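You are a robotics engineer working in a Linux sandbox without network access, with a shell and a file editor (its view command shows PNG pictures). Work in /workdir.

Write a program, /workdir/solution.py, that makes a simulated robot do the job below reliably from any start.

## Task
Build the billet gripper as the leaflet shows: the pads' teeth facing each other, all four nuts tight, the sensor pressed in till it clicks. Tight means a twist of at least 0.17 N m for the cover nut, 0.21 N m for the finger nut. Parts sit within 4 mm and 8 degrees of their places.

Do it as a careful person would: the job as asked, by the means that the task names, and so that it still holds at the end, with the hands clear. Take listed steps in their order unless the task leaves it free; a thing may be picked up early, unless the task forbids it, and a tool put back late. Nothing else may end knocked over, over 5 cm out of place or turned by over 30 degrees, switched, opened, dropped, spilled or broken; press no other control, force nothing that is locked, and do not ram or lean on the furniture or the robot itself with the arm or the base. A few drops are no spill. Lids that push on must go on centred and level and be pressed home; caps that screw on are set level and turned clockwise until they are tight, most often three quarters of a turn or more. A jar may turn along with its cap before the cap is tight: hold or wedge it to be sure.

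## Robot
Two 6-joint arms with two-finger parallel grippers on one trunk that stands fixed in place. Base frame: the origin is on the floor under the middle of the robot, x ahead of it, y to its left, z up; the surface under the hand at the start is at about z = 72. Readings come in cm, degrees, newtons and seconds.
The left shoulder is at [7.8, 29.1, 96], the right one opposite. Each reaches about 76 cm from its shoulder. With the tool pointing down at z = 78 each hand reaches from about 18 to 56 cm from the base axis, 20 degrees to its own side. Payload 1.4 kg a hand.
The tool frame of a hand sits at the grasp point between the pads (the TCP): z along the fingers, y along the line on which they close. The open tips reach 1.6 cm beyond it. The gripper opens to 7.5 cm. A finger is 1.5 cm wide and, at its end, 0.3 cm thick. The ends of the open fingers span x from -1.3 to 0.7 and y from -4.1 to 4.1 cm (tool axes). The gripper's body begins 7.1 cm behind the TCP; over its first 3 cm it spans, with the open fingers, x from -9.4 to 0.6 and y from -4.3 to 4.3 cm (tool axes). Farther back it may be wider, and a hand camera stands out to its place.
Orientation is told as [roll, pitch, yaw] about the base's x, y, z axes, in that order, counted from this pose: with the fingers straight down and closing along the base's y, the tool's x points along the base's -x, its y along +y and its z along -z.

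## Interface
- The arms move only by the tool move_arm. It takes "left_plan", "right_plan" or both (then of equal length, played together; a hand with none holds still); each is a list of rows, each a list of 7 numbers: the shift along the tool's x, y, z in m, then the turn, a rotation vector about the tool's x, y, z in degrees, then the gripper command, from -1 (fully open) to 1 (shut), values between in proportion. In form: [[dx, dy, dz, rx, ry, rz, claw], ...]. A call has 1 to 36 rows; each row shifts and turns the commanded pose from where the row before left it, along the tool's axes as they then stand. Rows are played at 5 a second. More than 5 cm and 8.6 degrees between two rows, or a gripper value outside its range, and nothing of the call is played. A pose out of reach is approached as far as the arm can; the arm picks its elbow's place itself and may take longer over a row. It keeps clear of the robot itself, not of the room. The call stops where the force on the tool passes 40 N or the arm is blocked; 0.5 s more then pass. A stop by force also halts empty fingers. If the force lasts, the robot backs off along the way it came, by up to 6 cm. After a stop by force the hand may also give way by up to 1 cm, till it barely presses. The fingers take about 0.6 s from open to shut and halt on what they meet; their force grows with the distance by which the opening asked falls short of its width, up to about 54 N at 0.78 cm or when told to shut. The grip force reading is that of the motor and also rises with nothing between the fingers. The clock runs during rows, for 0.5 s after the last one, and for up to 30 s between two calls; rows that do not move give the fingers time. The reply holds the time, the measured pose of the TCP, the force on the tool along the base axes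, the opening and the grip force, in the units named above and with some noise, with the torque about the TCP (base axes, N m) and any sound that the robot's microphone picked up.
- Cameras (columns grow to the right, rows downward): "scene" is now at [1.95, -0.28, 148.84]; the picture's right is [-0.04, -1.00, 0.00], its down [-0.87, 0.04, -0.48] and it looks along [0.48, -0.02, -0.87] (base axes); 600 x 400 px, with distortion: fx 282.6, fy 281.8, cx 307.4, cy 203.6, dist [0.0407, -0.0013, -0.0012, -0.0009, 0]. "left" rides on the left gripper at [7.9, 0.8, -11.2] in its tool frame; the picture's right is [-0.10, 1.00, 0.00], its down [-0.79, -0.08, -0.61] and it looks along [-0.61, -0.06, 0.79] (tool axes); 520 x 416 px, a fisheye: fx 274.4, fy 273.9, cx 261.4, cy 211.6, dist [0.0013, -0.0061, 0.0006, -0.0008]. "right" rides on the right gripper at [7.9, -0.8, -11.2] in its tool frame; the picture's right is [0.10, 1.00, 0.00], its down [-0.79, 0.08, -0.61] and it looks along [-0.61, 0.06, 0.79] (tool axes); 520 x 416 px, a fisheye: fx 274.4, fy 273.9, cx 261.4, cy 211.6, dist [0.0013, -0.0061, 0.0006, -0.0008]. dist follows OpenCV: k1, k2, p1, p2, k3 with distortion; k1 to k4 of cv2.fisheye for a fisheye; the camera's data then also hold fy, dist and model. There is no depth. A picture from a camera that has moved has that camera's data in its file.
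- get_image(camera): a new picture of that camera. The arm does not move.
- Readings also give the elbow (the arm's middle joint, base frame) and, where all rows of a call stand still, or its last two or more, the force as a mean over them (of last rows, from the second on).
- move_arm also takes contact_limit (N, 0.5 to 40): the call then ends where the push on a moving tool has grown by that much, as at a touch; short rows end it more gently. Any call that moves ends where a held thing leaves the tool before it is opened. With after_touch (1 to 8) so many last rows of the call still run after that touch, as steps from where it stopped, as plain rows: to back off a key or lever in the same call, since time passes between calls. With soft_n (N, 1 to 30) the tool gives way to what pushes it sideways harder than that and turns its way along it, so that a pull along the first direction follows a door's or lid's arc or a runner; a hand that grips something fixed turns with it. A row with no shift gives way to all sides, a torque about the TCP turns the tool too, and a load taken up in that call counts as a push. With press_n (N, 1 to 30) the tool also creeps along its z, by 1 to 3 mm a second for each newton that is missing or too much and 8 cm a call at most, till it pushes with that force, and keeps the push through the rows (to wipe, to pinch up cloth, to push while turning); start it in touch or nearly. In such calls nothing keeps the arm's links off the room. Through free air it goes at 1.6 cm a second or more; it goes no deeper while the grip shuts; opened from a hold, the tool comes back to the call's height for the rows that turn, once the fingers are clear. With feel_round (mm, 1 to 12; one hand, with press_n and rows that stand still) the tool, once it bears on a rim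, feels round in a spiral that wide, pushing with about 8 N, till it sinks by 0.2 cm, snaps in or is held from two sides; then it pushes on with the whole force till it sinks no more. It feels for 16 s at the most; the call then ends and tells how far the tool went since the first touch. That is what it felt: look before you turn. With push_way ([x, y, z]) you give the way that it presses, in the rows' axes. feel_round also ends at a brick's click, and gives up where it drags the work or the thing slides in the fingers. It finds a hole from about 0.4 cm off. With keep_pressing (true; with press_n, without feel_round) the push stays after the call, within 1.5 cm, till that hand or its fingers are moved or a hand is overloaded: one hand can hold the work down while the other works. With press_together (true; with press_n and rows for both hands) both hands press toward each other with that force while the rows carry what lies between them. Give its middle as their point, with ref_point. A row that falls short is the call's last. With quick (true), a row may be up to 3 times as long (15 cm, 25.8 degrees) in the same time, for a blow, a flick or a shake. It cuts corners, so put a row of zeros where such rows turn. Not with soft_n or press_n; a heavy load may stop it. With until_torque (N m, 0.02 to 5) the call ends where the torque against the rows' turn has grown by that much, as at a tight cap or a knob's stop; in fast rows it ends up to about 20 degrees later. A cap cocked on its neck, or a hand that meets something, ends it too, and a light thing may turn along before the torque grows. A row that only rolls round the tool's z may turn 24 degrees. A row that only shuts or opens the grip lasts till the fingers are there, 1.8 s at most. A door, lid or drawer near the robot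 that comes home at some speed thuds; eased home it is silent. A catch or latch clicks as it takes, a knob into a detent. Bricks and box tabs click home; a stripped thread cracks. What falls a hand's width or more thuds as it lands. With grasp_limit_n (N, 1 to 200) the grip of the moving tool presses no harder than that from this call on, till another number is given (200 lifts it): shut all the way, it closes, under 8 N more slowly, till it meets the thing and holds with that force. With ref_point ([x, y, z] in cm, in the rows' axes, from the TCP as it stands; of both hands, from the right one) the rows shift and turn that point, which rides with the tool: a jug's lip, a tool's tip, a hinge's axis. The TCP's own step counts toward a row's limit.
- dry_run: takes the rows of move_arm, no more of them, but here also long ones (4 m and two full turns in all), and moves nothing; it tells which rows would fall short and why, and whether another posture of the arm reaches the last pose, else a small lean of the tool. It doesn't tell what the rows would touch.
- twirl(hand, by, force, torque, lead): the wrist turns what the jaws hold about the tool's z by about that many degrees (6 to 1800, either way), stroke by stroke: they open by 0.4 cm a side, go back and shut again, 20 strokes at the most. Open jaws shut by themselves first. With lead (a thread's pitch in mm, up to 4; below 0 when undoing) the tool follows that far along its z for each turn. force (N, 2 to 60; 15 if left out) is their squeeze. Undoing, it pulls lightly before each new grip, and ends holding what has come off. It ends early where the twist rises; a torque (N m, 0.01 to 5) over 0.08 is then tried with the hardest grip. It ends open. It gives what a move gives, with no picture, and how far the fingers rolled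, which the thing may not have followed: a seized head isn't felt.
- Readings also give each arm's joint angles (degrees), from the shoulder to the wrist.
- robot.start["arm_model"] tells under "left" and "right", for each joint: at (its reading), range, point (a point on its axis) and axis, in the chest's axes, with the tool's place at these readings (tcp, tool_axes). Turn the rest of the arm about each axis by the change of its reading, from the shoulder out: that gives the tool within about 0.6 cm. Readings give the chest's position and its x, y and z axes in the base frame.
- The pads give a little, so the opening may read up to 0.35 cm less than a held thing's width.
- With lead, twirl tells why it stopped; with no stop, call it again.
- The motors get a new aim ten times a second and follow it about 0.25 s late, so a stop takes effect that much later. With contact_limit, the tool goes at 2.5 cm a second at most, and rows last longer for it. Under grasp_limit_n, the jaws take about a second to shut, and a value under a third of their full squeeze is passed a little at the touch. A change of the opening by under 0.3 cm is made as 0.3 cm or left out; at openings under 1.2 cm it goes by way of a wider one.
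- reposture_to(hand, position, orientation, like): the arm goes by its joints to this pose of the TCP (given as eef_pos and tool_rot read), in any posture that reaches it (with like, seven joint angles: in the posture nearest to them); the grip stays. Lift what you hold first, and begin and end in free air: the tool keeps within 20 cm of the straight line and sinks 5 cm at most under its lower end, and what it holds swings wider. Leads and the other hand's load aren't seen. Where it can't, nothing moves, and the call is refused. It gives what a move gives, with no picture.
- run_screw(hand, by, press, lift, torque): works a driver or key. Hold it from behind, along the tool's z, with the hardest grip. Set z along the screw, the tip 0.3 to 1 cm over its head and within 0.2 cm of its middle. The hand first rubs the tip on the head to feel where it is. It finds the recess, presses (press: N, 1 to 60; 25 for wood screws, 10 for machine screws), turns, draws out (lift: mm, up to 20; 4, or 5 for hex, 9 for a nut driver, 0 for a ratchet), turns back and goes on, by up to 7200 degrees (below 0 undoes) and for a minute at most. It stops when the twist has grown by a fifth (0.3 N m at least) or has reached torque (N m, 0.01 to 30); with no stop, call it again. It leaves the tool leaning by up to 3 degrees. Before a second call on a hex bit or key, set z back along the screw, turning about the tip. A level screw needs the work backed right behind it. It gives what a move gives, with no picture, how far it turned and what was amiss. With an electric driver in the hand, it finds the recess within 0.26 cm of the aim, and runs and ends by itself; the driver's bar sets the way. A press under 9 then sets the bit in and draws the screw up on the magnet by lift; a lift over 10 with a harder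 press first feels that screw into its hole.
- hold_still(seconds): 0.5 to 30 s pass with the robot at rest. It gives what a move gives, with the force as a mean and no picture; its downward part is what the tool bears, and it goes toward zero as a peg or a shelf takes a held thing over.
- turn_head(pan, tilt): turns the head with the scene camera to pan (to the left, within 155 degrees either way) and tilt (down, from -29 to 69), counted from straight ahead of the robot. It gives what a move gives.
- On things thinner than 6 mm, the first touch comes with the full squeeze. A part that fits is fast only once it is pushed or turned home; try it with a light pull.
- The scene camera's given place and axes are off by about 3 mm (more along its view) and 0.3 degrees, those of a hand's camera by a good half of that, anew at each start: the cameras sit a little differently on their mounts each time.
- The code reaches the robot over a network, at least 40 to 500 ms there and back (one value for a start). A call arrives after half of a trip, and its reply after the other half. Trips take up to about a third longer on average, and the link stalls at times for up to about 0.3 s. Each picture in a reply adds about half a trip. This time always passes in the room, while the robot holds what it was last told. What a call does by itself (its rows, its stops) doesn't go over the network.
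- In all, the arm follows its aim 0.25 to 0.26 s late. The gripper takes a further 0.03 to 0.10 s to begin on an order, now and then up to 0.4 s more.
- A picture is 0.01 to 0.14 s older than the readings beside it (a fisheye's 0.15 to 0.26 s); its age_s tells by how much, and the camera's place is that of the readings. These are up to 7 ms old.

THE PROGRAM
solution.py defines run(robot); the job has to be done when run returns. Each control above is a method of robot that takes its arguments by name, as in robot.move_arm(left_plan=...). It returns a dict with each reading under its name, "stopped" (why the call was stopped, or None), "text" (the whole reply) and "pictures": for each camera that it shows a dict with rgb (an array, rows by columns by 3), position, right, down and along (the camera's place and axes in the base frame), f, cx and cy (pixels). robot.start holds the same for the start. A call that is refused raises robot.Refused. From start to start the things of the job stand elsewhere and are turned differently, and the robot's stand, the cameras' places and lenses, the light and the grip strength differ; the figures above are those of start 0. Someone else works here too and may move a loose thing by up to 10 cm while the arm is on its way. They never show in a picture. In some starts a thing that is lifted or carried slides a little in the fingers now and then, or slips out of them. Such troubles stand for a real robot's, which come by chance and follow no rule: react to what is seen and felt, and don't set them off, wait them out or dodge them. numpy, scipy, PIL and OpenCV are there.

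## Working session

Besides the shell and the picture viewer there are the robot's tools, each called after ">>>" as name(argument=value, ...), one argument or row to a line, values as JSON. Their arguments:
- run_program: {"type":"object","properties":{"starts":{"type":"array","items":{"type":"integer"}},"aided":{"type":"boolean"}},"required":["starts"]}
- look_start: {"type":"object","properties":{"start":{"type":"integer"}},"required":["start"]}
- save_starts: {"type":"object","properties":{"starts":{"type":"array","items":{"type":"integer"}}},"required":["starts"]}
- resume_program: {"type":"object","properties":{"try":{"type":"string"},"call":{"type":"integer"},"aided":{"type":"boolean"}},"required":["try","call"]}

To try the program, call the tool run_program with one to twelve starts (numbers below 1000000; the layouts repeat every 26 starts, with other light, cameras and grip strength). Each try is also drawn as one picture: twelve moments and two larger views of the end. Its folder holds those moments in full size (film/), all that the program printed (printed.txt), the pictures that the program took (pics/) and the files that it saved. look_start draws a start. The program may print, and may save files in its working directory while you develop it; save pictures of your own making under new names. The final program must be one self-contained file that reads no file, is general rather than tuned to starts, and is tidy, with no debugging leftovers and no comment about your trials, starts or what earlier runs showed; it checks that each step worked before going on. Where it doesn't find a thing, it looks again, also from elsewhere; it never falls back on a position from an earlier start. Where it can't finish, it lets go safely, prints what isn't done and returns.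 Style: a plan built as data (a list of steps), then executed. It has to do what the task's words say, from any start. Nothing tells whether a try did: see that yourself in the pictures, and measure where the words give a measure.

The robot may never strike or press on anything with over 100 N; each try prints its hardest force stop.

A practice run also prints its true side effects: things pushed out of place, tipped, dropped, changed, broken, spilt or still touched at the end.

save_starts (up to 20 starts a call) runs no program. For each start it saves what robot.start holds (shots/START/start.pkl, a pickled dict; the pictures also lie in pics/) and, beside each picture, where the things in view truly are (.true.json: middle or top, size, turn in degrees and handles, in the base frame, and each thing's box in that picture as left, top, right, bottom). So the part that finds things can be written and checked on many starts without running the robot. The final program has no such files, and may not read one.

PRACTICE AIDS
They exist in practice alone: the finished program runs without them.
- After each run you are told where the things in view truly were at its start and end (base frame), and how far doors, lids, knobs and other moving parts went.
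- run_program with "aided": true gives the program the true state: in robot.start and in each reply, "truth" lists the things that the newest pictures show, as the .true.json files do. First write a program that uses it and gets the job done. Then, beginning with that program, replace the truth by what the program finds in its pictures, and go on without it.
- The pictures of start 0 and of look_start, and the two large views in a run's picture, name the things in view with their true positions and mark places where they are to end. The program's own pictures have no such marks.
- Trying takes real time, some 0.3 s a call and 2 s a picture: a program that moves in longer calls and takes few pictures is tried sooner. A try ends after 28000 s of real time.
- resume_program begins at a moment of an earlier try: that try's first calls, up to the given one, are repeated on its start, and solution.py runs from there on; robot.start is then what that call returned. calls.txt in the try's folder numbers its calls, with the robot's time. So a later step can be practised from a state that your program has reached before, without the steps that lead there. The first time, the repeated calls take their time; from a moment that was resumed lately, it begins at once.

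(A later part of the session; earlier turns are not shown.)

```bash
cd /workdir; cat src/4_state.py
```

```text
# ---------------------------------------------------------------- what is known

class Thing:
    """One thing. While a hand holds it, its pose is counted in that hand's tool frame."""

    def __init__(self, kind, T, slot):
        self.kind, self.pose, self.slot = kind, T, slot
        self.holder, self.fitted, self.verified, self.score, self.step = None, False, False, 1.0, None

    def world(self):
        return self.pose if self.holder is None else self.holder.tool() @ self.pose

    def centre(self):
        return apply(self.world(), self.kind.middle)


class Knowledge:
    """A Kalman filter over the errors of the arms and cameras and the poses of the things."""

    # Per arm: joint offsets, sag under load, backlash, errors that pass with the posture, camera mount.
    OFFSET, SAG, PLAY, PASSING, MOUNT = (slice(k, k + 6) for k in range(0, 30, 6))
    ARM_MEANS = np.array([[0] * 6, [0, 0.045, 0.025, 0.2, 0.2, 0], [-0.17, 0, 0, 0, 0, 0], [0] * 6, [0] * 6])
    ARM_SIGMAS = np.array([[0.6, 0.8, 1, 2, 2, 2], [0, 0.03, 0.03, 0.15, 0.2, 0.05], [0.06, 0.02, 0.02, 0.03, 0.03, 0.03],
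                           [0.085, 0.045, 0.055, 0.08, 0.095, 0.06], [0.13, 0.13, 0.35, 0.003, 0.003, 0.003]])
    HEAD = slice(60, 66)
    SIZE = 66 + 6 * 24

    def __init__(self):
        self.errors, self.doubt, self.things, self.arms = np.zeros(self.SIZE), np.zeros((self.SIZE, self.SIZE)), [], []
        self.errors[:60] = np.tile(self.ARM_MEANS.ravel(), 2)
        self.doubt[:60, :60] = np.diag(np.tile(self.ARM_SIGMAS.ravel(), 2) ** 2)
        self.head_moved()

    def redefine(self, slot, J, noise):
        """From now on the slot's error is J times the old errors, plus noise."""
        rows = J @ self.doubt
        self.doubt[slot], self.doubt[:, slot] = rows, rows.T
        self.doubt[slot, slot] = rows @ J.T + noise

    def pick(self, slot, factor=np.eye(6)):
        J = np.zeros((6, self.SIZE))
        J[:, slot] = factor
        return J

    def head_moved(self):
        self.errors[self.HEAD] = 0
        self.redefine(self.HEAD, np.zeros((6, self.SIZE)), spread(0.3, 0.3, 0.5, 0.3, 0.3, 0.3))

    def passing(self, arm):
        return slice(arm.slot.start + self.PASSING.start, arm.slot.start + self.PASSING.stop)

    def arm_moved(self, arm, change):
        slot, kept = self.passing(arm), np.exp(-np.abs(change) / [1, 15, 15, 15, 15, 15] - np.abs(change).sum() / 90)
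        self.errors[slot] *= kept
        self.redefine(slot, self.pick(slot, np.diag(kept)), np.diag((1 - kept ** 2) * self.ARM_SIGMAS[3] ** 2))

    def distrust(self, arm, factor):
        """In this posture the arm is farther off than usual."""
        self.doubt[self.passing(arm), self.passing(arm)] += np.diag((factor * self.ARM_SIGMAS[3]) ** 2)

    def tool(self, arm):
        """The true tool pose, and its twist in the base frame for each error."""
        T, points, axes = chain(arm.side, arm.true_joints())
        J = np.zeros((6, self.SIZE))
        J[:, arm.slot][:, :24] = np.vstack([np.cross(points, axes).T, axes.T]) * RAD @ arm.error_terms()
        return T, J

    def camera(self, arm, picture):
        if arm is None:
            T = picture.told @ twist(self.errors[self.HEAD])
            return T, self.pick(self.HEAD, adjoint(T))
        T, J = self.tool(arm)
        T = T @ arm.mount @ twist(self.errors[arm.slot][self.MOUNT])
        J[:, arm.slot][:, self.MOUNT] = adjoint(T)
        return T, J

    def frame(self, thing):
        T, J = (np.eye(4), 0) if thing.holder is None else self.tool(thing.holder)
        T = T @ thing.pose
        return T, J + self.pick(thing.slot, adjoint(T))

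    def add(self, kind, T):
        used = {thing.slot.start for thing in self.things}
        start = next(k for k in range(self.HEAD.stop, self.SIZE, 6) if k not in used)
        self.things.append(Thing(kind, T, slice(start, start + 6)))
        return self.things[-1]

    def lay(self, thing, T, noise, support=None):
        """The thing stands at T, give or take the noise in level axes, on the same table as the support."""
        thing.holder, thing.pose = None, T
        level = adjoint(inverse(T) @ pose(apply(T, thing.kind.nose if thing.fitted else thing.kind.middle)))
        J = np.zeros((6, self.SIZE))
        if support is not None:
            J = adjoint(inverse(T)) @ self.frame(support)[1] if thing.fitted \
                else self.pick(support.slot, level @ np.diag([0, 0, 1, 0, 0, 0]))
        self.redefine(thing.slot, J, level @ noise @ level.T)

    def hold(self, thing, arm, meant, held, noise):
        """The jaws, meant to stand at a pose, have centred and squared the thing; in their plane it has stayed put."""
        (tool, tool_J), tips, kept = self.tool(arm), shift(z=TIP), np.array([1, 0, 1, 0, 1, 0])
        J = kept[:, None] * adjoint(inverse(tool @ tips)) @ (self.frame(thing)[1] - tool_J)
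        off = twist(kept * untwist(inverse(tool @ tips) @ meant @ tips))
        thing.holder, thing.pose = arm, tips @ off @ inverse(held @ tips)
        about = adjoint(inverse(thing.pose) @ tips)
        self.redefine(thing.slot, about @ J, about @ noise @ about.T)

    def loosen(self, thing, noise):
        """A thing may have moved by this much: about the fingertips if it is held, else about its middle."""
        about = adjoint(inverse(thing.pose) @ shift(z=TIP) if thing.holder else pose(thing.kind.middle))
        self.doubt[thing.slot, thing.slot] += about @ noise @ about.T

    def expect_fingertips(self, arm):
        camera = arm.mount @ twist(self.errors[arm.slot][self.MOUNT])
        H = np.zeros((6, self.SIZE))
        H[:, arm.slot][:, self.MOUNT] = -adjoint(camera)
        return inverse(camera), H, H @ self.doubt @ H.T + spread(0.06, 0.04, 0.06, 0.4, 0.4, 0.4)

    def expect(self, arm, picture, thing):
        """Where the camera should see the thing, how that hangs on the errors, and how sure it is."""
        camera, camera_J = self.camera(arm, picture)
        T, J = self.frame(thing)
        H = adjoint(inverse(T)) @ (J - camera_J)
        seen = inverse(camera) @ T
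        middle = apply(seen, thing.kind.middle)
        bias = spread(*[2e-4 * np.linalg.norm(middle)] * 3, *[1.5 / thing.kind.size.max()] * 3)
        bias[:3, :3] += np.outer(middle, middle) * (0.1 / thing.kind.size.max() ** 1.15 + 0.02 * (thing.kind.size[1] < 4)) ** 2
        about = adjoint(inverse(seen) @ pose(middle))
        return seen, H, H @ self.doubt @ H.T + about @ bias @ about.T

    def learn(self, expected, H, doubt, fit):
        gain = self.doubt @ H.T @ np.linalg.inv(doubt)
        change = gain @ untwist(inverse(expected) @ fit.pose)
        self.doubt -= gain @ (doubt - np.linalg.inv(np.linalg.inv(doubt) + fit.told)) @ gain.T
        self.doubt = (self.doubt + self.doubt.T) / 2
        self.errors[:self.HEAD.stop] += change[:self.HEAD.stop]
        for thing in self.things:
            thing.pose = thing.pose @ twist(change[thing.slot])


# ---------------------------------------------------------------- arms

TIP = 0.95
WIDEST = 7.5


def read_pose(place, angles):
    return pose(place, Rotation.from_euler('xyz', angles, degrees=True).as_matrix()) @ DOWN


class Arm:
    """One arm. It keeps track of the commanded joints, since the soft joints rest off their command."""

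    def __init__(self, robot, name, knowledge):
        self.robot, self.name, self.side, self.knowledge = robot, name, SIDES[name], knowledge
        self.slot = slice(0, 30) if name == 'left' else slice(30, 60)
        self.q, self.load, self.claw, self.mount, self.width, self.barred = None, None, -1.0, None, 0.0, []
        self.backlash, self.rest = np.zeros(6), aim((22, 54 * self.side, 99), 55 * self.side, 0)
        self.read(robot.start)
        knowledge.arms.append(self)
        self.command = self.q

    def note(self, reply):
        for arm in self.knowledge.arms:
            arm.read(reply)

    def read(self, reply):
        self.reply = reply
        self.told = read_pose(reply[self.name + '_eef_pos'], reply[self.name + '_tool_rot'])
        q = joints(self.side, self.told)
        if not np.isfinite(q).all():
            q = np.delete(np.array(reply[self.name + '_joint angles'], float), 2)
        if self.q is not None:
            change = q - self.q
            self.knowledge.arm_moved(self, change)
            self.backlash = np.where(np.abs(change) > 3, 0.4 * np.sign(change), np.clip(self.backlash + change / 0.2, -1, 1))
        self.q, self.opening = q, reply[self.name + '_opening']

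    def error_terms(self, q=None):
        """How the joints' errors follow from the filter's, as the arm stands or at rest in another posture."""
        lag = self.command - self.q if q is None else np.zeros(6)
        load = gravity_load(self.side, self.q if q is None else q) - STIFFNESS * lag
        play = 0.35 * np.tanh(lag / 0.2) + 0.65 * self.backlash * (q is None)
        return np.hstack([np.eye(6), np.diag(load), np.diag(play), np.eye(6)])

    def error(self, q=None):
        return self.error_terms(q) @ self.knowledge.errors[self.slot][:24]

    def true_joints(self):
        return self.q + self.error()

    def tool(self):
        return forward(self.side, self.true_joints())

    def out(self):
        return gap(self.tool(), self.rest)[0] > 5

    def reading_for(self, T):
        """The joint readings at which the tool truly has this pose."""
        q = joints(self.side, T)
        return q - self.error(q) if np.isfinite(q).all() else q

    def room_at(self, tools):
        """Roughly how many degrees the joints are from a limit, from the robot's body or from a posture that failed."""
        q = joints(self.side, tools) - self.knowledge.errors[self.slot][Knowledge.OFFSET]
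        distance = np.minimum(from_body(forward(self.side, q)) - 1.6, from_body(tools) - 0.6)
        return np.fmin.reduce([room(q), 4 * distance, *(np.abs(q - barred).max(-1) - 8 for barred in self.barred)])

    def bar(self, T):
        self.barred.append(self.reading_for(T))

    def resync(self):
        """Makes the command known again after the robot has changed it, by setting it to the reading."""
        try:
            self.note(self.robot.reposture_to(hand=self.name, position=list(self.reply[self.name + '_eef_pos']),
                                              orientation=list(self.reply[self.name + '_tool_rot'])))
            self.command = self.q
        except self.robot.Refused:
            pass

    def play(self, *commands, pace=1.0, wait=0, **options):
        """Moves through joint commands in a straight line from each to the next; tells why it stopped, if it did."""
        poses = [forward(self.side, self.command)]
        for command in commands:
            command = np.clip(command, LOWEST, HIGHEST)
            change = command - self.command
            steps = 1
            while True:
                stretch = [forward(self.side, self.command + change * k / steps) for k in range(steps + 1)]
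                worst = max(max(np.divide(gap(a, b), (4.5, 8.0))) for a, b in zip(stretch, stretch[1:])) / pace
                if worst <= 1:
                    break
                steps = int(steps * worst) + 1
            poses += stretch[1:]
            self.command, last = command, change / steps
        if commands and wait > 1:
            poses[-1:-1] = [forward(self.side, self.command - last * k) for k in (0.45, 0.15)]
        poses += poses[-1:] * wait
        rows = [[*map(float, untwist(inverse(a) @ b) / [100, 100, 100, RAD, RAD, RAD]), self.claw]
                for a, b in zip(poses, poses[1:])]
        for first in range(0, len(rows), 36):
            self.note(self.robot.move_arm(**{self.name + '_plan': rows[first:first + 36]}, **options))
            if self.reply['stopped']:
                why = self.reply['stopped']
                for arm in self.knowledge.arms:
                    arm.command = arm.q
                    arm.resync()
                return why
        return None

    def strain(self, q, force, point):
        """How far the joints give under a force, in N, on a point of the tool."""
        return jacobian(self.side, q, apply(forward(self.side, q), point))[:3].T @ force / (100 * RAD * STIFFNESS)

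    def push(self, force, point=(0, 0, TIP)):
        """Leans with a point of the tool on what it touches."""
        self.play(self.q + self.trail(self.q, 0) + self.strain(self.q, force, point), pace=0.3, wait=2)

    def twist(self):
        """The clockwise torque about the vertical that the tool applies: from the joints' give and from the motors."""
        J = jacobian(self.side, self.q, apply(forward(self.side, self.q), (0, 0, TIP))) / RAD
        J[:3] /= 100
        lag = self.command - self.q
        lag[3:] -= np.clip(lag, -FRICTION, FRICTION)[3:]
        noise, usual = np.diag((STIFFNESS * [0.3, 0.5, 0.8, 0.5, 0.3, 0.15]) ** 2), np.diag([9, 9, 9, 0.25, 0.25, 1])
        wrench = usual @ J @ np.linalg.solve(J.T @ usual @ J + noise, STIFFNESS * lag)
        return (self.reply[self.name + '_torque'][2] - wrench[5]) / 2

    def trail(self, q, way):
        """How far the command has to be ahead of the joints to move them one way or the other."""
        load = np.zeros(6)
        if self.load is not None:
            load = self.strain(q, -UP * self.load.kind.weight, apply(self.load.pose, self.load.kind.middle))
        return way * (FRICTION + GEAR_LOSS * np.abs(gravity_load(self.side, q) / STIFFNESS + load)) - load

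    def follow(self, *readings, **options):
        """Moves the joints through these readings, taking up their friction before each leg."""
        commands, start = [self.command], self.q
        for goal in readings:
            way = np.clip((goal - start) / 0.3, -1, 1)
            taut = start + self.trail(start, way)
            if np.abs(taut - commands[-1]).max() > 0.35 and np.abs(goal - start).max() < 15:
                commands.append(taut)
            commands.append(goal + self.trail(goal, way))
            start = goal
        return self.play(*commands[1:], **options)

    def open_to(self, opening):
        """Sets the jaws' opening for the moves that follow."""
        self.claw = float(np.clip(1 - 2 * opening / WIDEST, -1, 1))

    def set_jaws(self, opening, grasp_limit_n=200):
        self.open_to(opening)
        return self.play(wait=2, grasp_limit_n=grasp_limit_n)

    def miss(self, goal, point):
        """The shift of a point of the tool, and the turn, that are still needed to reach a tool pose."""
        tool = self.tool()
        return np.r_[apply(goal, point) - apply(tool, point), untwist(goal @ inverse(tool))[3:]]

    def nudge(self, change):
        """Turns some joints a little, and leaves the commands of the others as they are."""
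        way = np.sign(change)
        lag = way * np.maximum(way * self.trail(self.q, 0.8 * way), way * (self.command - self.q))
        return self.play(np.where(way, self.q + change + lag, self.command), pace=0.4, wait=1)

    def settle(self, goal, point=(0, 0, TIP), within=(0.08, 0.12, 1.0), tries=5):
        """Brings a point of the tool to its place, leaving a joint alone where its jerk would do more harm than good."""
        scale = np.array([within[0], within[0], within[1], *[within[2] * RAD] * 3])
        jerk = np.array([0.12, 0.15 + 0.25 * ramp(self.q[2], 75, 40), 0.2, 0.15, 0.12, 0.12])
        for _ in range(tries):
            miss = self.miss(goal, point) / scale
            J = jacobian(self.side, self.true_joints(), apply(self.tool(), point)) / scale[:, None]
            options = [(miss @ miss, np.zeros(6))]
            for used in ([3], [4], [3, 4], [3, 4, 5], [2, 3, 4], [1, 3, 4], [1, 3, 4, 5], [0, 1, 3, 4, 5], [1, 2, 3, 4, 5], range(6)):
                change = np.zeros(6)
                change[used] = np.linalg.lstsq(J[:, used], miss, rcond=None)[0]
                change *= np.linalg.norm(J * change, axis=0) > 0.4
                options.append((np.sum((miss - J @ change) ** 2) + np.sum((J * jerk * (change != 0)) ** 2), change))
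            change = min(options, key=lambda option: option[0])[1]
            if np.abs(miss).max() < 1 or not change.any() or self.nudge(change):
                return

    def glide(self, goal, pace=0.5, **options):
        """Moves the tool along a straight line."""
        start = self.tool()
        way = np.r_[goal[:3, 3] - start[:3, 3], untwist(inverse(start) @ goal)[3:]]
        steps = 1 + int(max(np.divide(gap(start, goal), (4.0, 7.0))) / pace)
        readings = [self.reading_for(pose(way[:3] * k) @ start @ twist(np.r_[0, 0, 0, way[3:] * k]))
                    for k in np.arange(1, steps + 1) / steps]
        if not np.isfinite(readings).all():
            raise Trouble('a straight move is out of reach')
        return self.follow(*readings, **options)

    def links(self, q=None):
        """Points along the arm from the shoulder to the fingertips."""
        tool, points, _ = chain(self.side, self.true_joints() if q is None else q)
        return np.vstack([points[1:5], apply(tool, [(-4.4, 0, -8), (0, 0, 0), (7.9, 0, -11.2)])])

    def balls(self, q=None):
        """The arm, its hand and what that holds, as centres and radii."""
        q = self.true_joints() if q is None else q
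        ends, tool = np.c_[self.links(q), [6, 6, 5, 4.5, 6, 4.3, 3]], forward(self.side, q)
        balls = np.linspace(ends[[0, 1, 2, 3, 4, 4]], ends[[1, 2, 3, 4, 5, 6]], 6).reshape(-1, 4)
        if self.load is None:
            return balls
        held = apply(tool @ self.load.pose, self.load.kind.shape.points[::12])
        return np.vstack([balls, np.c_[held, np.full(len(held), 0.5)]])

    def shape(self):
        """The arm above the gripper, coarsely, in the base frame."""
        s, cube = Shape(), np.vstack([square(-1, 1, -1, 1, -1), square(-1, 1, -1, 1, 1)])
        ends = self.links()
        for a, b, half in ((0, 1, 5), (1, 2, 5), (2, 3, 4), (3, 4, 3.5), (4, 6, 2)):
            s.solid('dark', ends[a] + half * cube, ends[b] + half * cube)
        return s
```

```bash
cd /workdir; cat src/5_plan.py src/6_look.py
```

```text
# ---------------------------------------------------------------- obstacles and grasps

def hand_points():
    """Points on the hand as x, y, z and the side of the finger that carries them; those near the tips first."""
    tips, rest = [], []
    for a, b in zip(FINGER_OUTLINE, FINGER_OUTLINE[1:]):
        near = min(a[1], b[1]) >= -3
        for x, z, thick in np.linspace(a, b, 2 + int(np.hypot(*(b - a)[:2]) / (0.4 if near else 1.2)))[1:]:
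            (tips if near else rest).extend((x, side * y, z, side) for side in (1, -1) for y in (0, thick))
    rest += [(x, y, -6.3, 0) for x in np.linspace(-9.4, 0.7, 7) for y in np.linspace(-5.2, 5.2, 7)]
    rest += [(x, y, -9.5, 0) for x in (-9.4, -4.4, 0.7) for y in (-5.2, 0, 5.2)]
    rest += [(x, y, z, 0) for z in (-12, -15, -18, -21) for x, y, _ in circle(-4.4, 0, 3.6, 0, 8)]
    rest += [(x, y, z, 0) for x, z in ((8.8, -10.5), (7, -11.9), (10.1, -12.3), (8.4, -13.6)) for y in (-1.7, 0, 1.7)]
    rest += [(x, 0, -11.6, 0) for x in (1.5, 3, 4.5, 6)]
    return np.array(tips + rest), len(tips)


HAND, TIP_POINTS = hand_points()
SHELF = Shape()
SHELF.solid('dark', square(-15, 14.9, -42.8, 42.8, 79), square(-15, 14.9, -42.8, 42.8, 85))


class Obstacles:
    """A height map of what stands on the table."""

    CELL = 0.2

    def __init__(self, things, wall, level):
        self.heights = np.full((EXTENT * CELL / self.CELL).astype(int), level, np.float32)
        solids = [apply(thing.pose, solid.corners) for thing in things for solid in thing.kind.shape.solids]
        for corners in sorted(solids, key=lambda corners: corners[:, 2].max()):
            fill(self.heights, cells(corners, self.CELL), float(corners[:, 2].max()))
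        for corners in wall:
            fill(self.heights, cells(corners, self.CELL), float(corners[:, 2].max()))
        self.grown = {}

    def above(self, points, margin):
        """How far each point is over whatever lies within the margin of it."""
        if margin not in self.grown:
            self.grown[margin] = cv2.dilate(self.heights, disc(round(margin / self.CELL)))
        i, j = np.moveaxis(np.clip(np.round(cells(points, self.CELL)).astype(int), 0, np.array(self.heights.shape) - 1), -1, 0)
        return points[..., 2] - self.grown[margin][i, j]

    def clearance(self, tools, openings, margin=0.2, carried=np.zeros((0, 3))):
        """The least height of the hand, and of what it carries, over the obstacles, for each tool pose."""
        R, p = np.swapaxes(tools[:, :3, :3], 1, 2), tools[:, None, :3, 3]
        points = HAND[:, :3] @ R + p + HAND[:, 3:] * R[:, None, 1] * np.reshape(openings, (-1, 1, 1)) / 2
        least = np.minimum(self.above(points[:, :TIP_POINTS], margin).min(1),
                           self.above(points[:, TIP_POINTS:], margin + 0.6).min(1) - 0.3)
        return np.minimum(least, self.above(carried @ R + p, margin).min(1, initial=99))


# `tool` is the tool's pose in the thing's frame before the jaws shut, `held` the same afterwards.
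Grasp = namedtuple('Grasp', 'tool held span grip')
Stop = namedtuple('Stop', 'thing tool opening')
Carry = namedtuple('Carry', 'cost arm grasp source target final')


def tilt_of(tools):
    return np.arctan2(-tools[..., 2, 0], -tools[..., 2, 2]) / RAD


def level(tools):
    """Whether the jaws close along the level, with the fingers leaning no more than the hand's shape allows."""
    return (np.abs(tools[..., 2, 1]) < 0.1) & (tilt_of(tools) > -41) & (tilt_of(tools) < 76)


def grasps(kind, rests=None):
    """All the ways to hold a thing in these rests that keep the fingertips off the table."""
    rests, options = rests or kind.rests[:1], []
    flips = (0,) if len(kind.spins) > 1 and all(rest[2, 2] > 0.99 for rest in rests) else (0, 180)
    for grip, flip, lean in product(kind.grips, flips, range(-180, 180, 5)):
        centred = pose(grip.point) @ turn('z', grip.across) @ aim((0, 0, 0), flip, lean) @ shift(z=-TIP)
        span, lifts = (grip.width + 2.4 * np.sin(abs(grip.skew) * RAD)) / np.cos(grip.skew * RAD), []
        for rest in rests:
            if not level(rest @ centred):
                continue
            lifts.append(max(0.14 - apply(rest @ centred, HAND[:TIP_POINTS, :3])[:, 2].min(), 0))
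            held, pivot = inverse(rest) @ shift(z=lifts[-1]) @ rest @ centred, inverse(rest) @ pose(apply(rest, grip.point))
            fingers = apply(held, HAND[:, :3] + np.outer(HAND[:, 3], (0, grip.width / 2 + 0.1, 0)))
            if lifts[-1] < 0.9 and lifts[-1] not in lifts[:-1] and not kind.shape.holds(fingers).any():
                options.append(Grasp(pivot @ turn('z', grip.skew) @ inverse(pivot) @ held, held, min(span, 5.9), grip))
    return options


def posture_cost(arm, tools, lift, stretch=2.0):
    """How awkward these tool poses are for an arm; infinite where they, or the poses above them, are out of reach."""
    q = joints(arm.side, shift(z=lift) @ tools)
    left = np.minimum(arm.room_at(tools), arm.room_at(shift(z=lift) @ tools))
    cost = ((tilt_of(tools) - 15) / 35) ** 2 + stretch * ramp(q[..., 2], 70, 25) ** 2 + ((q[..., 4] - 90) / 45) ** 2 \
        + (q[..., 5] / 130) ** 2 + 2 * ramp(left, 10, 2) ** 2
    return np.where(left > 2, cost, np.inf)


def site_costs(kind, sites, arm, options, obstacles, lift, stretch=2.0):
    """For each pose of the thing and each grasp: the cost, the best equivalent pose's turn, and the jaws' opening."""
    spins = np.array([turn('z', spin) for spin in (kind.spins if abs(sites[0][2, 2]) > 0.9 else (0,))])
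    tools = np.array(sites)[:, None, None] @ spins @ np.array([grasp.tool for grasp in options])[:, None]
    cost, todo = np.full(tools.shape[:3], np.inf), level(tools)
    cost[todo] = posture_cost(arm, tools[todo], lift, stretch)
    if len(sites) > 1:
        cost[(cost > 4) | (cost > cost.min(2, keepdims=True))] = np.inf
    spans = np.broadcast_to(np.array([grasp.span for grasp in options])[:, None], cost.shape)
    openings, todo = np.zeros(cost.shape), np.isfinite(cost)
    todo[todo] = obstacles.clearance(shift(z=lift) @ tools[todo], spans[todo] + 1.6) > 0.1
    cost[~todo] = np.inf
    for slack, margin, extra in ((1.6, 0.6, 0), (1.6, 0.2, 0.4), (0.9, 0.2, 1.2)):
        free = todo.copy()
        free[todo] = obstacles.clearance(tools[todo], spans[todo] + slack, margin) > 0.05
        cost[free] += extra
        openings[free] = spans[free] + slack
        todo &= ~free
    cost[todo] = np.inf
    best = cost.argmin(2)[..., None]
    return (np.take_along_axis(cost, best, 2)[..., 0] + [grasp.grip.cost / 2 for grasp in options],
            spins[best[..., 0]], np.take_along_axis(openings, best, 2)[..., 0])


def plan_carry(kind, source, seat, rise, relays, arms, obstacles, favourite=None, aside=False):
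    """The first carry of the cheapest way to the seat, straight or by setting the thing down in between.
    The relays are the poses in which it could be set down, in one list for each of its rests."""
    options = grasps(kind, kind.way_up(source))
    after = [grasp._replace(tool=grasp.held, span=grasp.grip.width) for grasp in options]
    starts = [site_costs(kind, [source], arm, options, obstacles, 2.5) for arm in arms]
    seated = [grasp._replace(tool=shift(z=grasp.grip.short or 0) @ grasp.tool) for grasp in after]
    ends = [site_costs(kind, [seat], arm, seated, obstacles, rise + 0.3, 4.0) for arm in arms]
    direct = np.array([2 * end[0][0] for end in ends]) + [np.inf if grasp.grip.short is None else 0 for grasp in options]
    onward, via = direct, np.full(direct.shape, -1)
    if relays:
        stops = [[np.concatenate(parts) for parts in zip(*(site_costs(kind, sites, arm, after, obstacles, 3.0) for sites in relays))]
                 for arm in arms]
        costs, relays = np.array([stop[0] for stop in stops]), sum(relays, [])
        for _ in range(3):
            by_relay = costs + (costs + onward[:, None]).min((0, 2))[:, None] + 3
            via = np.where(by_relay.min(1) < direct, by_relay.argmin(1), -1)
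            onward = np.minimum(direct, by_relay.min(1))
        if aside:
            onward, via = by_relay.min(1), by_relay.argmin(1)
    total = np.array([start[0][0] - 0.7 * (arm is favourite) for start, arm in zip(starts, arms)]) + onward
    a, g = np.unravel_index(total.argmin(), total.shape)
    if not np.isfinite(total[a, g]):
        return None

    def stop(table, site, k, grasp):
        T = site @ table[1][k, g]
        return Stop(T, T @ grasp.tool, table[2][k, g])

    k = via[a, g]
    target = stop(ends[a], seat, 0, after[g]) if k < 0 else stop(stops[a], relays[k], k, after[g])
    return Carry(total[a, g], arms[a], options[g], stop(starts[a], source, 0, options[g]), target, k < 0)


# ---------------------------------------------------------------- looking and getting about

APART = 2.5


class Bench:
    """The work place: what stands where, how to look at it, and how to get a hand there."""

    def __init__(self, robot):
        self.robot, self.knowledge = robot, Knowledge()
        self.arms = [Arm(robot, name, self.knowledge) for name in SIDES]
        self.housing, self.top, self.paper, self.allowed, self.wall, self.last_seen = None, None, None, None, [], {}
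        for arm in self.arms:
            picture = self.picture(arm)
            arm.mount = inverse(arm.told) @ picture.told
            self.measure_mount(picture)
            arm.resync()

    def other(self, arm):
        return self.arms[arm is self.arms[0]]

    def loose(self, kind=None):
        return [thing for thing in self.knowledge.things
                if not thing.fitted and thing.holder is None and kind in (None, thing.kind)]

    def table(self):
        return TABLE if self.housing is None else self.housing.pose[2, 3] - 0.12

    def obstacles(self, *without):
        things = [thing for thing in self.knowledge.things if thing.holder is None and thing not in without]
        return Obstacles(things, self.wall, self.table())

    # -------- pictures

    def picture(self, arm):
        """A new picture from a hand's camera, or from the head's for None."""
        camera = arm.name if arm else 'scene'
        picture = Picture(self.robot.get_image(camera=camera)['pictures'][camera])
        picture.arm = arm
        return picture

    def camera(self, picture):
        return self.knowledge.camera(picture.arm, picture)[0]

    def screen(self, picture, loose=True):
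        """Notes what may block the picture's view: the arms and the things known so far."""
        back = inverse(self.camera(picture))
        picture.screens = [(thing, thing.kind.shape, back @ thing.world(), 0.08) for thing in self.knowledge.things
                           if loose or thing.fitted or thing.holder]
        for arm in self.arms:
            picture.screens.append((None, gripper_shape(arm.opening), back @ arm.tool(), 0.15 if picture.arm else 2))
            if arm is not picture.arm:
                picture.screens.append((None, arm.shape(), back, 0.5))
        picture.screens.append((None, SHELF, back, 0.5))

    def measure(self, picture, thing, least=0.45, trust=True):
        """Fits a thing's edges near where it is expected and learns from that; tells whether it was there."""
        self.screen(picture)
        shape = thing.kind.shape
        expected, H, doubt = self.knowledge.expect(picture.arm, picture, thing)
        points, pixels, _, weights = picture.outline(shape, expected, thing)
        if weights.sum() < (50 if thing is self.housing else 10):
            return None
        motion = picture.motion(expected, points, pixels)
        blur = np.sqrt(np.einsum('nij,jk,nik->n', motion, doubt, motion).mean())
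        fits = [picture.fit(shape, expected, doubt, None, thing, (2.5, 1.5, 1, 0.7, 0.7)[2 if blur < 1.2 else 0:])]
        if blur > 2 or fits[0].quality < 0.55:
            start = picture.slide(shape, expected, int(np.clip(3 * blur, 6, 45)), thing)
            fits.append(picture.fit(shape, expected, doubt, start, thing, (4, 2.5, 1.5, 1, 0.7, 0.7)[1 if blur < 6 else 0:]))
        fit = max(fits, key=lambda fit: fit.quality)
        away = untwist(inverse(expected) @ fit.pose)
        surprise = np.sqrt(away @ np.linalg.solve(doubt, away))
        trace('measure', picture, thing, fit, blur, surprise)
        if trust and picture.arm and fit.quality > 0.55:
            if thing.holder and surprise > 3.5:
                self.knowledge.loosen(thing, spread(0.3, 0.03, 0.3, 0.5, 4, 0.5))
                return self.measure(picture, thing, least, False)
            if surprise > 4.5 and thing in [self.housing] + self.loose():
                self.knowledge.distrust(picture.arm, surprise / 2)
                if thing is not self.housing:
                    self.knowledge.loosen(thing, spread(0.1, 0.1, 0.1, 1, 1, 1))
                return self.measure(picture, thing, least, False)
        if fit.quality < least or surprise > 6:
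            return False
        self.knowledge.learn(expected, H, doubt, fit)
        return True

    def measure_mount(self, picture):
        """Learns from the open fingertips how the camera sits on its hand."""
        picture.screens = []
        expected, H, doubt = self.knowledge.expect_fingertips(picture.arm)
        fit = max((picture.fit(FINGERTIPS, expected, doubt, start, None, (4, 2.5, 1.5, 1, 0.7, 0.7))
                   for start in (None, picture.slide(FINGERTIPS, expected, 10))), key=lambda fit: fit.quality)
        if fit.quality > 0.55:
            self.knowledge.learn(expected, H, doubt, fit)

    def look(self, arm, *things):
        """Takes a picture and measures the housing, where it is near, and these things in it."""
        picture = self.picture(arm)
        if np.linalg.norm(self.camera(picture)[:3, 3] - self.housing.centre()) < 38:
            self.measure(picture, self.housing)
        return picture, [self.measure(picture, thing) for thing in things]

    def take_stock(self, picture, centre=None, radius=None):
        """Replaces what is known of the loose things in view by what the picture shows."""
        self.screen(picture, loose=False)
        camera = self.camera(picture)
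        view = TopView(picture, camera, self.top, centre, radius)
        inside = np.ones(EXTENT, bool) if centre is None else np.linalg.norm((places() - centre)[..., :2], axis=2) < radius - 3
        known = self.loose()
        fitted = [thing.kind for thing in self.knowledge.things if thing.fitted]
        kinds = [kind for kind in PARTS + (BLOCK,) if fitted.count(kind) < kind.count]
        for find in view.find(kinds, self.allowed & inside, self.last_seen):
            where = apply(find.pose, find.kind.middle)
            if self.paper[tuple(np.clip(cells(where).astype(int), 0, EXTENT - 1))]:
                continue
            clear = picture.shows(apply(inverse(camera) @ find.pose, find.kind.shape.points)).mean()
            twins = [thing for thing in known if thing.kind is find.kind
                     and np.linalg.norm(thing.centre() - where) < 2 + find.kind.size.max() / 4]
            if twins:
                known.remove(twins[0])
                if clear < 0.6 or (twins[0].verified and not picture.arm and np.linalg.norm(twins[0].centre() - where) < 1):
                    continue
            elif find.score < 0.45 or len(self.knowledge.things) >= 24:
                continue
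            thing = twins[0] if twins else self.knowledge.add(find.kind, find.pose)
            self.put(thing, find.pose)
            thing.score = find.score
            thing.verified = bool(picture.arm) and np.linalg.norm(camera[:3, 3] - where) < 30 and clear > 0.6
        for thing in known:
            where, points = thing.centre(), apply(inverse(camera) @ thing.pose, thing.kind.shape.points)
            near = centre is None or np.linalg.norm((where - centre)[:2]) < radius - 3 - thing.kind.size.max() / 2
            if near and picture.shows(points).mean() > 0.8 and (picture.arm or thing.kind is not BLOCK):
                self.knowledge.things.remove(thing)
        return view

    def put(self, thing, T, slack=0.6):
        """Notes that a thing rests on the table in the way that is nearest to this pose."""
        rest = thing.kind.rests[thing.kind.attitude(T)]
        axis = 0 if abs(rest[2, 2]) > 0.9 else 2
        heading = (np.arctan2(T[1, axis], T[0, axis]) - np.arctan2(rest[1, axis], rest[0, axis])) / RAD
        laid = shift(z=self.table()) @ turn('z', heading if thing.kind.period(rest) else 0) @ rest
        laid = shift(*(apply(T, thing.kind.middle) - apply(laid, thing.kind.middle))[:2]) @ laid
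        self.knowledge.lay(thing, laid, spread(slack, slack, 0.03, 0.1, 0.1, 8 * slack), self.housing)

    # -------- the head's view

    def face(self, point):
        self.robot.turn_head(pan=float(np.arctan2(point[1], point[0]) / RAD),
                             tilt=float(min(np.arctan2(149 - TABLE, np.hypot(*point[:2])) / RAD, 68)))
        self.knowledge.head_moved()

    def find_housing(self):
        for target in (None, (52, 0), (40, -35), (40, 35), (15, -50), (15, 50)):
            if target:
                self.face(target)
            picture = self.picture(None)
            self.screen(picture)
            finds = TopView(picture, picture.told).find([HOUSING])
            if finds and finds[0].score > 0.5:
                self.housing = self.knowledge.add(HOUSING, finds[0].pose)
                self.housing.fitted = True
                self.knowledge.lay(self.housing, finds[0].pose, spread(1, 1, 0.2, 0.02, 0.02, 2))
                return
        raise Trouble('the housing is nowhere to be seen')

    def map_table(self, picture):
        """Finds the extent of the table top and the leaflet that stands on it."""
        self.screen(picture, loose=False)
        view = TopView(picture, self.camera(picture))
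        back, left, _ = np.moveaxis(apply(inverse(self.housing.pose), places()), -1, 0)
        paper = ((view.colours['white'] > 0.5) & (back > 7) & (back < 60) & (np.abs(left) < 38)).astype(np.uint8)
        outlines, _ = cv2.findContours(cv2.morphologyEx(paper, cv2.MORPH_CLOSE, disc(3)), cv2.RETR_EXTERNAL, cv2.CHAIN_APPROX_SIMPLE)
        cv2.drawContours(paper, outlines, -1, 1, -1)
        paper &= cv2.dilate(cv2.morphologyEx(paper, cv2.MORPH_OPEN, disc(15)), disc(8))
        if paper.any():
            spots = cv2.convexHull(np.argwhere(paper))[:, 0]
            fill(paper, spots, 1)
            foot = np.c_[CORNER + spots * CELL, np.full(len(spots), TABLE + 2)]
            self.wall = [foot + k * (0.8 * self.housing.pose[:3, 0] + 2 * UP) for k in range(14)]
        near = (np.abs(back) < 36) & (np.abs(left) < 56)
        bare = cv2.morphologyEx((view.colours['table'] > 0.5).astype(np.uint8), cv2.MORPH_OPEN, disc(6))
        top = np.zeros_like(bare)
        fill(top, np.argwhere((bare > 0) & near & (paper == 0)), 1)
        self.paper = paper > 0
        self.top = (top > 0) & (paper == 0) & (view.seen > 0)
        self.allowed = near & (cv2.erode(paper, disc(10)) == 0) & ((cv2.dilate(top, disc(10)) > 0) | (view.seen == 0))

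    def survey(self):
        """With the arms out of the way, sees from the head where everything is; gives the places in plain view."""
        self.park(*self.arms)
        if self.housing is None:
            self.find_housing()
            self.face(apply(self.housing.pose, (-5, 0, 0)))
        picture = self.picture(None)
        self.measure(picture, self.housing, 0.3)
        if self.top is None:
            self.map_table(picture)
        return self.take_stock(picture).seen > 0

    # -------- moving

    def raised(self, arm, T, height, nearer=0.0):
        """The pose lifted to a height, and moved towards or from the shoulder as far as the reach demands."""
        inward = shoulder(arm.side)[:2] - T[:2, 3]
        options = np.array([shift(*((nearer + back) * inward / np.linalg.norm(inward)), max(height - T[2, 3], 0)) @ T
                            for back in sorted(np.arange(-12, 20, 0.5), key=abs)])
        return next(iter(options[arm.room_at(options) > 1.5]), T)

    def apart(self, arm, q):
        """The least room between the two arms, with this one at q."""
        a, b = arm.balls(q), self.other(arm).balls()
        return (np.linalg.norm(a[:, None, :3] - b[:, :3], axis=2) - a[:, None, 3] - b[:, 3]).min()

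    def route(self, arm, goal):
        """The corners of a free way in joint angles, no higher than the obstacles demand, and its room from the other arm."""
        obstacles, start = self.obstacles(), arm.tool()
        carried = np.zeros((0, 3)) if arm.load is None else apply(arm.load.pose, arm.load.kind.shape.points[::3])
        top, home = max(start[2, 3], goal[2, 3]), aim(shoulder(arm.side) + (28, 0, 4), 0, 10)
        ways = [(top + rise, nearer, []) for rise in (0, 2, 4, 7, 10, 14, 18, 23) for nearer in (0, 4)[:1 + (rise > 3)]]
        routes = ([self.raised(arm, start, height, nearer), *via, self.raised(arm, goal, height, nearer)]
                  for height, nearer, via in ways + [(92, 0, [home]), (100, 0, [home]), (96, 6, [home])])
        distance, angle = gap(start, goal)
        margin, height = (0.4, 0.3) if distance < 2.5 and angle < 12 else (1.2, 1.0)
        best, apart = None, min(self.apart(arm, arm.true_joints()), APART + 1)
        for route in routes:
            corners = [arm.true_joints()] + [joints(arm.side, T) for T in route + [goal]]
            if not np.isfinite(corners).all():
                continue
            legs = [np.linspace(a, b, 2 + int(np.abs(b - a).max() / 1.5)) for a, b in zip(corners, corners[1:])]
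            tools = [forward(arm.side, leg) for leg in legs]
            middle, free = np.vstack(tools[1:-1]), arm.room_at(np.vstack(tools))
            lowest = (middle[:, 2] @ np.c_[np.vstack([HULL, carried]), np.ones(len(HULL) + len(carried))].T).min()
            ends = [obstacles.clearance(leg, arm.opening, 0.2, carried) for leg in (tools[0], tools[-1][::-1])]
            nearest = min(self.apart(arm, q) for q in np.vstack(legs)[::3]) if self.other(arm).out() else np.inf
            faults = [height - obstacles.clearance(middle, arm.opening, margin, carried).min(),
                      (TABLE + 7.5 - lowest) / 12 * (distance > 10),
                      (min(free[0], free[-1], 1.5) - free.min() - 0.5) / 2,
                      *(min(heights[0], 0.3) - heights.min() - 0.2 for heights in ends),
                      0.2 - obstacles.clearance(middle, arm.opening, 0.2, carried).min()]
            fault = max(0.7 * np.tanh(max(faults[0], apart - nearest - 0.3) / 2), *faults[1:])
            trace('route', faults)
            if best is None or fault < best[0]:
                best = fault, corners, nearest
            if fault <= 0:
                break
        if best is None or best[0] > 0.8:
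            raise Trouble('no free way for the %s hand' % arm.name)
        return best[1:]

    def travel(self, arm, goal, wait=2, beside=False):
        """Takes the tool to a pose in free air, with the other arm out of the way unless it is to work beside it."""
        if not beside:
            self.park(self.other(arm))
        corners, _ = self.route(arm, goal)
        readings = [q - arm.error(q) for before, q in zip(corners, corners[1:]) if np.abs(q - before).max() > 0.05]
        why = arm.follow(*readings, pace=1.0 if arm.load is None else 0.6, wait=wait)
        if why:
            raise Trouble('the %s hand was stopped on its way: %s' % (arm.name, why))
        if np.abs(arm.command - arm.q - arm.trail(arm.q, 0)).max() > 4:
            arm.resync()
            if gap(arm.tool(), goal)[0] > 3:
                arm.bar(goal)
                raise Trouble('the %s hand falls short of its goal' % arm.name)

    def park(self, *arms):
        """Takes arms to their rests, the one with the freer way first."""
        arms = [arm for arm in arms if arm.out()]
        if len(arms) > 1:
            arms.sort(key=lambda arm: -self.route(arm, arm.rest)[1])
        for arm in arms:
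            self.travel(arm, arm.rest, wait=0, beside=True)
            arm.resync()

    def viewpoints(self, arm, point, distance, margin=3.0):
        """Tool poses from which the hand's camera sees a point from this far, with the cost of each."""
        ahead = (7.9 - 0.37 * distance, 0, 0.93 * distance - 11.2)
        tools = np.array([aim(point, heading, tilt) @ shift(*ahead @ -np.eye(3))
                          for heading in range(-180, 180, 10) for tilt in range(-30, 51, 10)])
        costs = posture_cost(arm, tools, 0)
        costs[self.obstacles().clearance(tools, WIDEST, margin) < margin] = np.inf
        return tools[np.isfinite(costs)], costs[np.isfinite(costs)]

    def calibrate(self, arm):
        """Looks at the housing from several sides, which teaches the filter the arm's errors."""
        point = apply(self.housing.pose, (0, 0, 4))
        tools, costs = (np.concatenate(parts) for parts in zip(*(self.viewpoints(arm, point, d, 4.0) for d in (22, 28, 34))))
        angles, chosen = joints(arm.side, tools), []
        for _ in range(min(7, len(tools))):
            novelty = np.min([np.linalg.norm((angles - angles[k]) * [1, 1, 1, 1, 1, 0.6], axis=1) for k in chosen] or [0 * costs], 0)
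            distance = np.linalg.norm(tools[:, :3, 3] - point, axis=1)
            chosen.append(int(np.argmax(novelty - 6 * costs - 1.5 * distance)))
        seen = 0
        while chosen:
            k = chosen.pop(int(np.argmin([np.abs(angles[k] - arm.q).max() for k in chosen])) if seen else 0)
            self.travel(arm, tools[k])
            picture = self.picture(arm)
            if seen < 3:
                self.measure_mount(picture)
            seen += bool(self.measure(picture, self.housing))
        if len(tools) and seen < 3:
            raise Trouble('the %s hand\'s camera does not find the housing' % arm.name)
```

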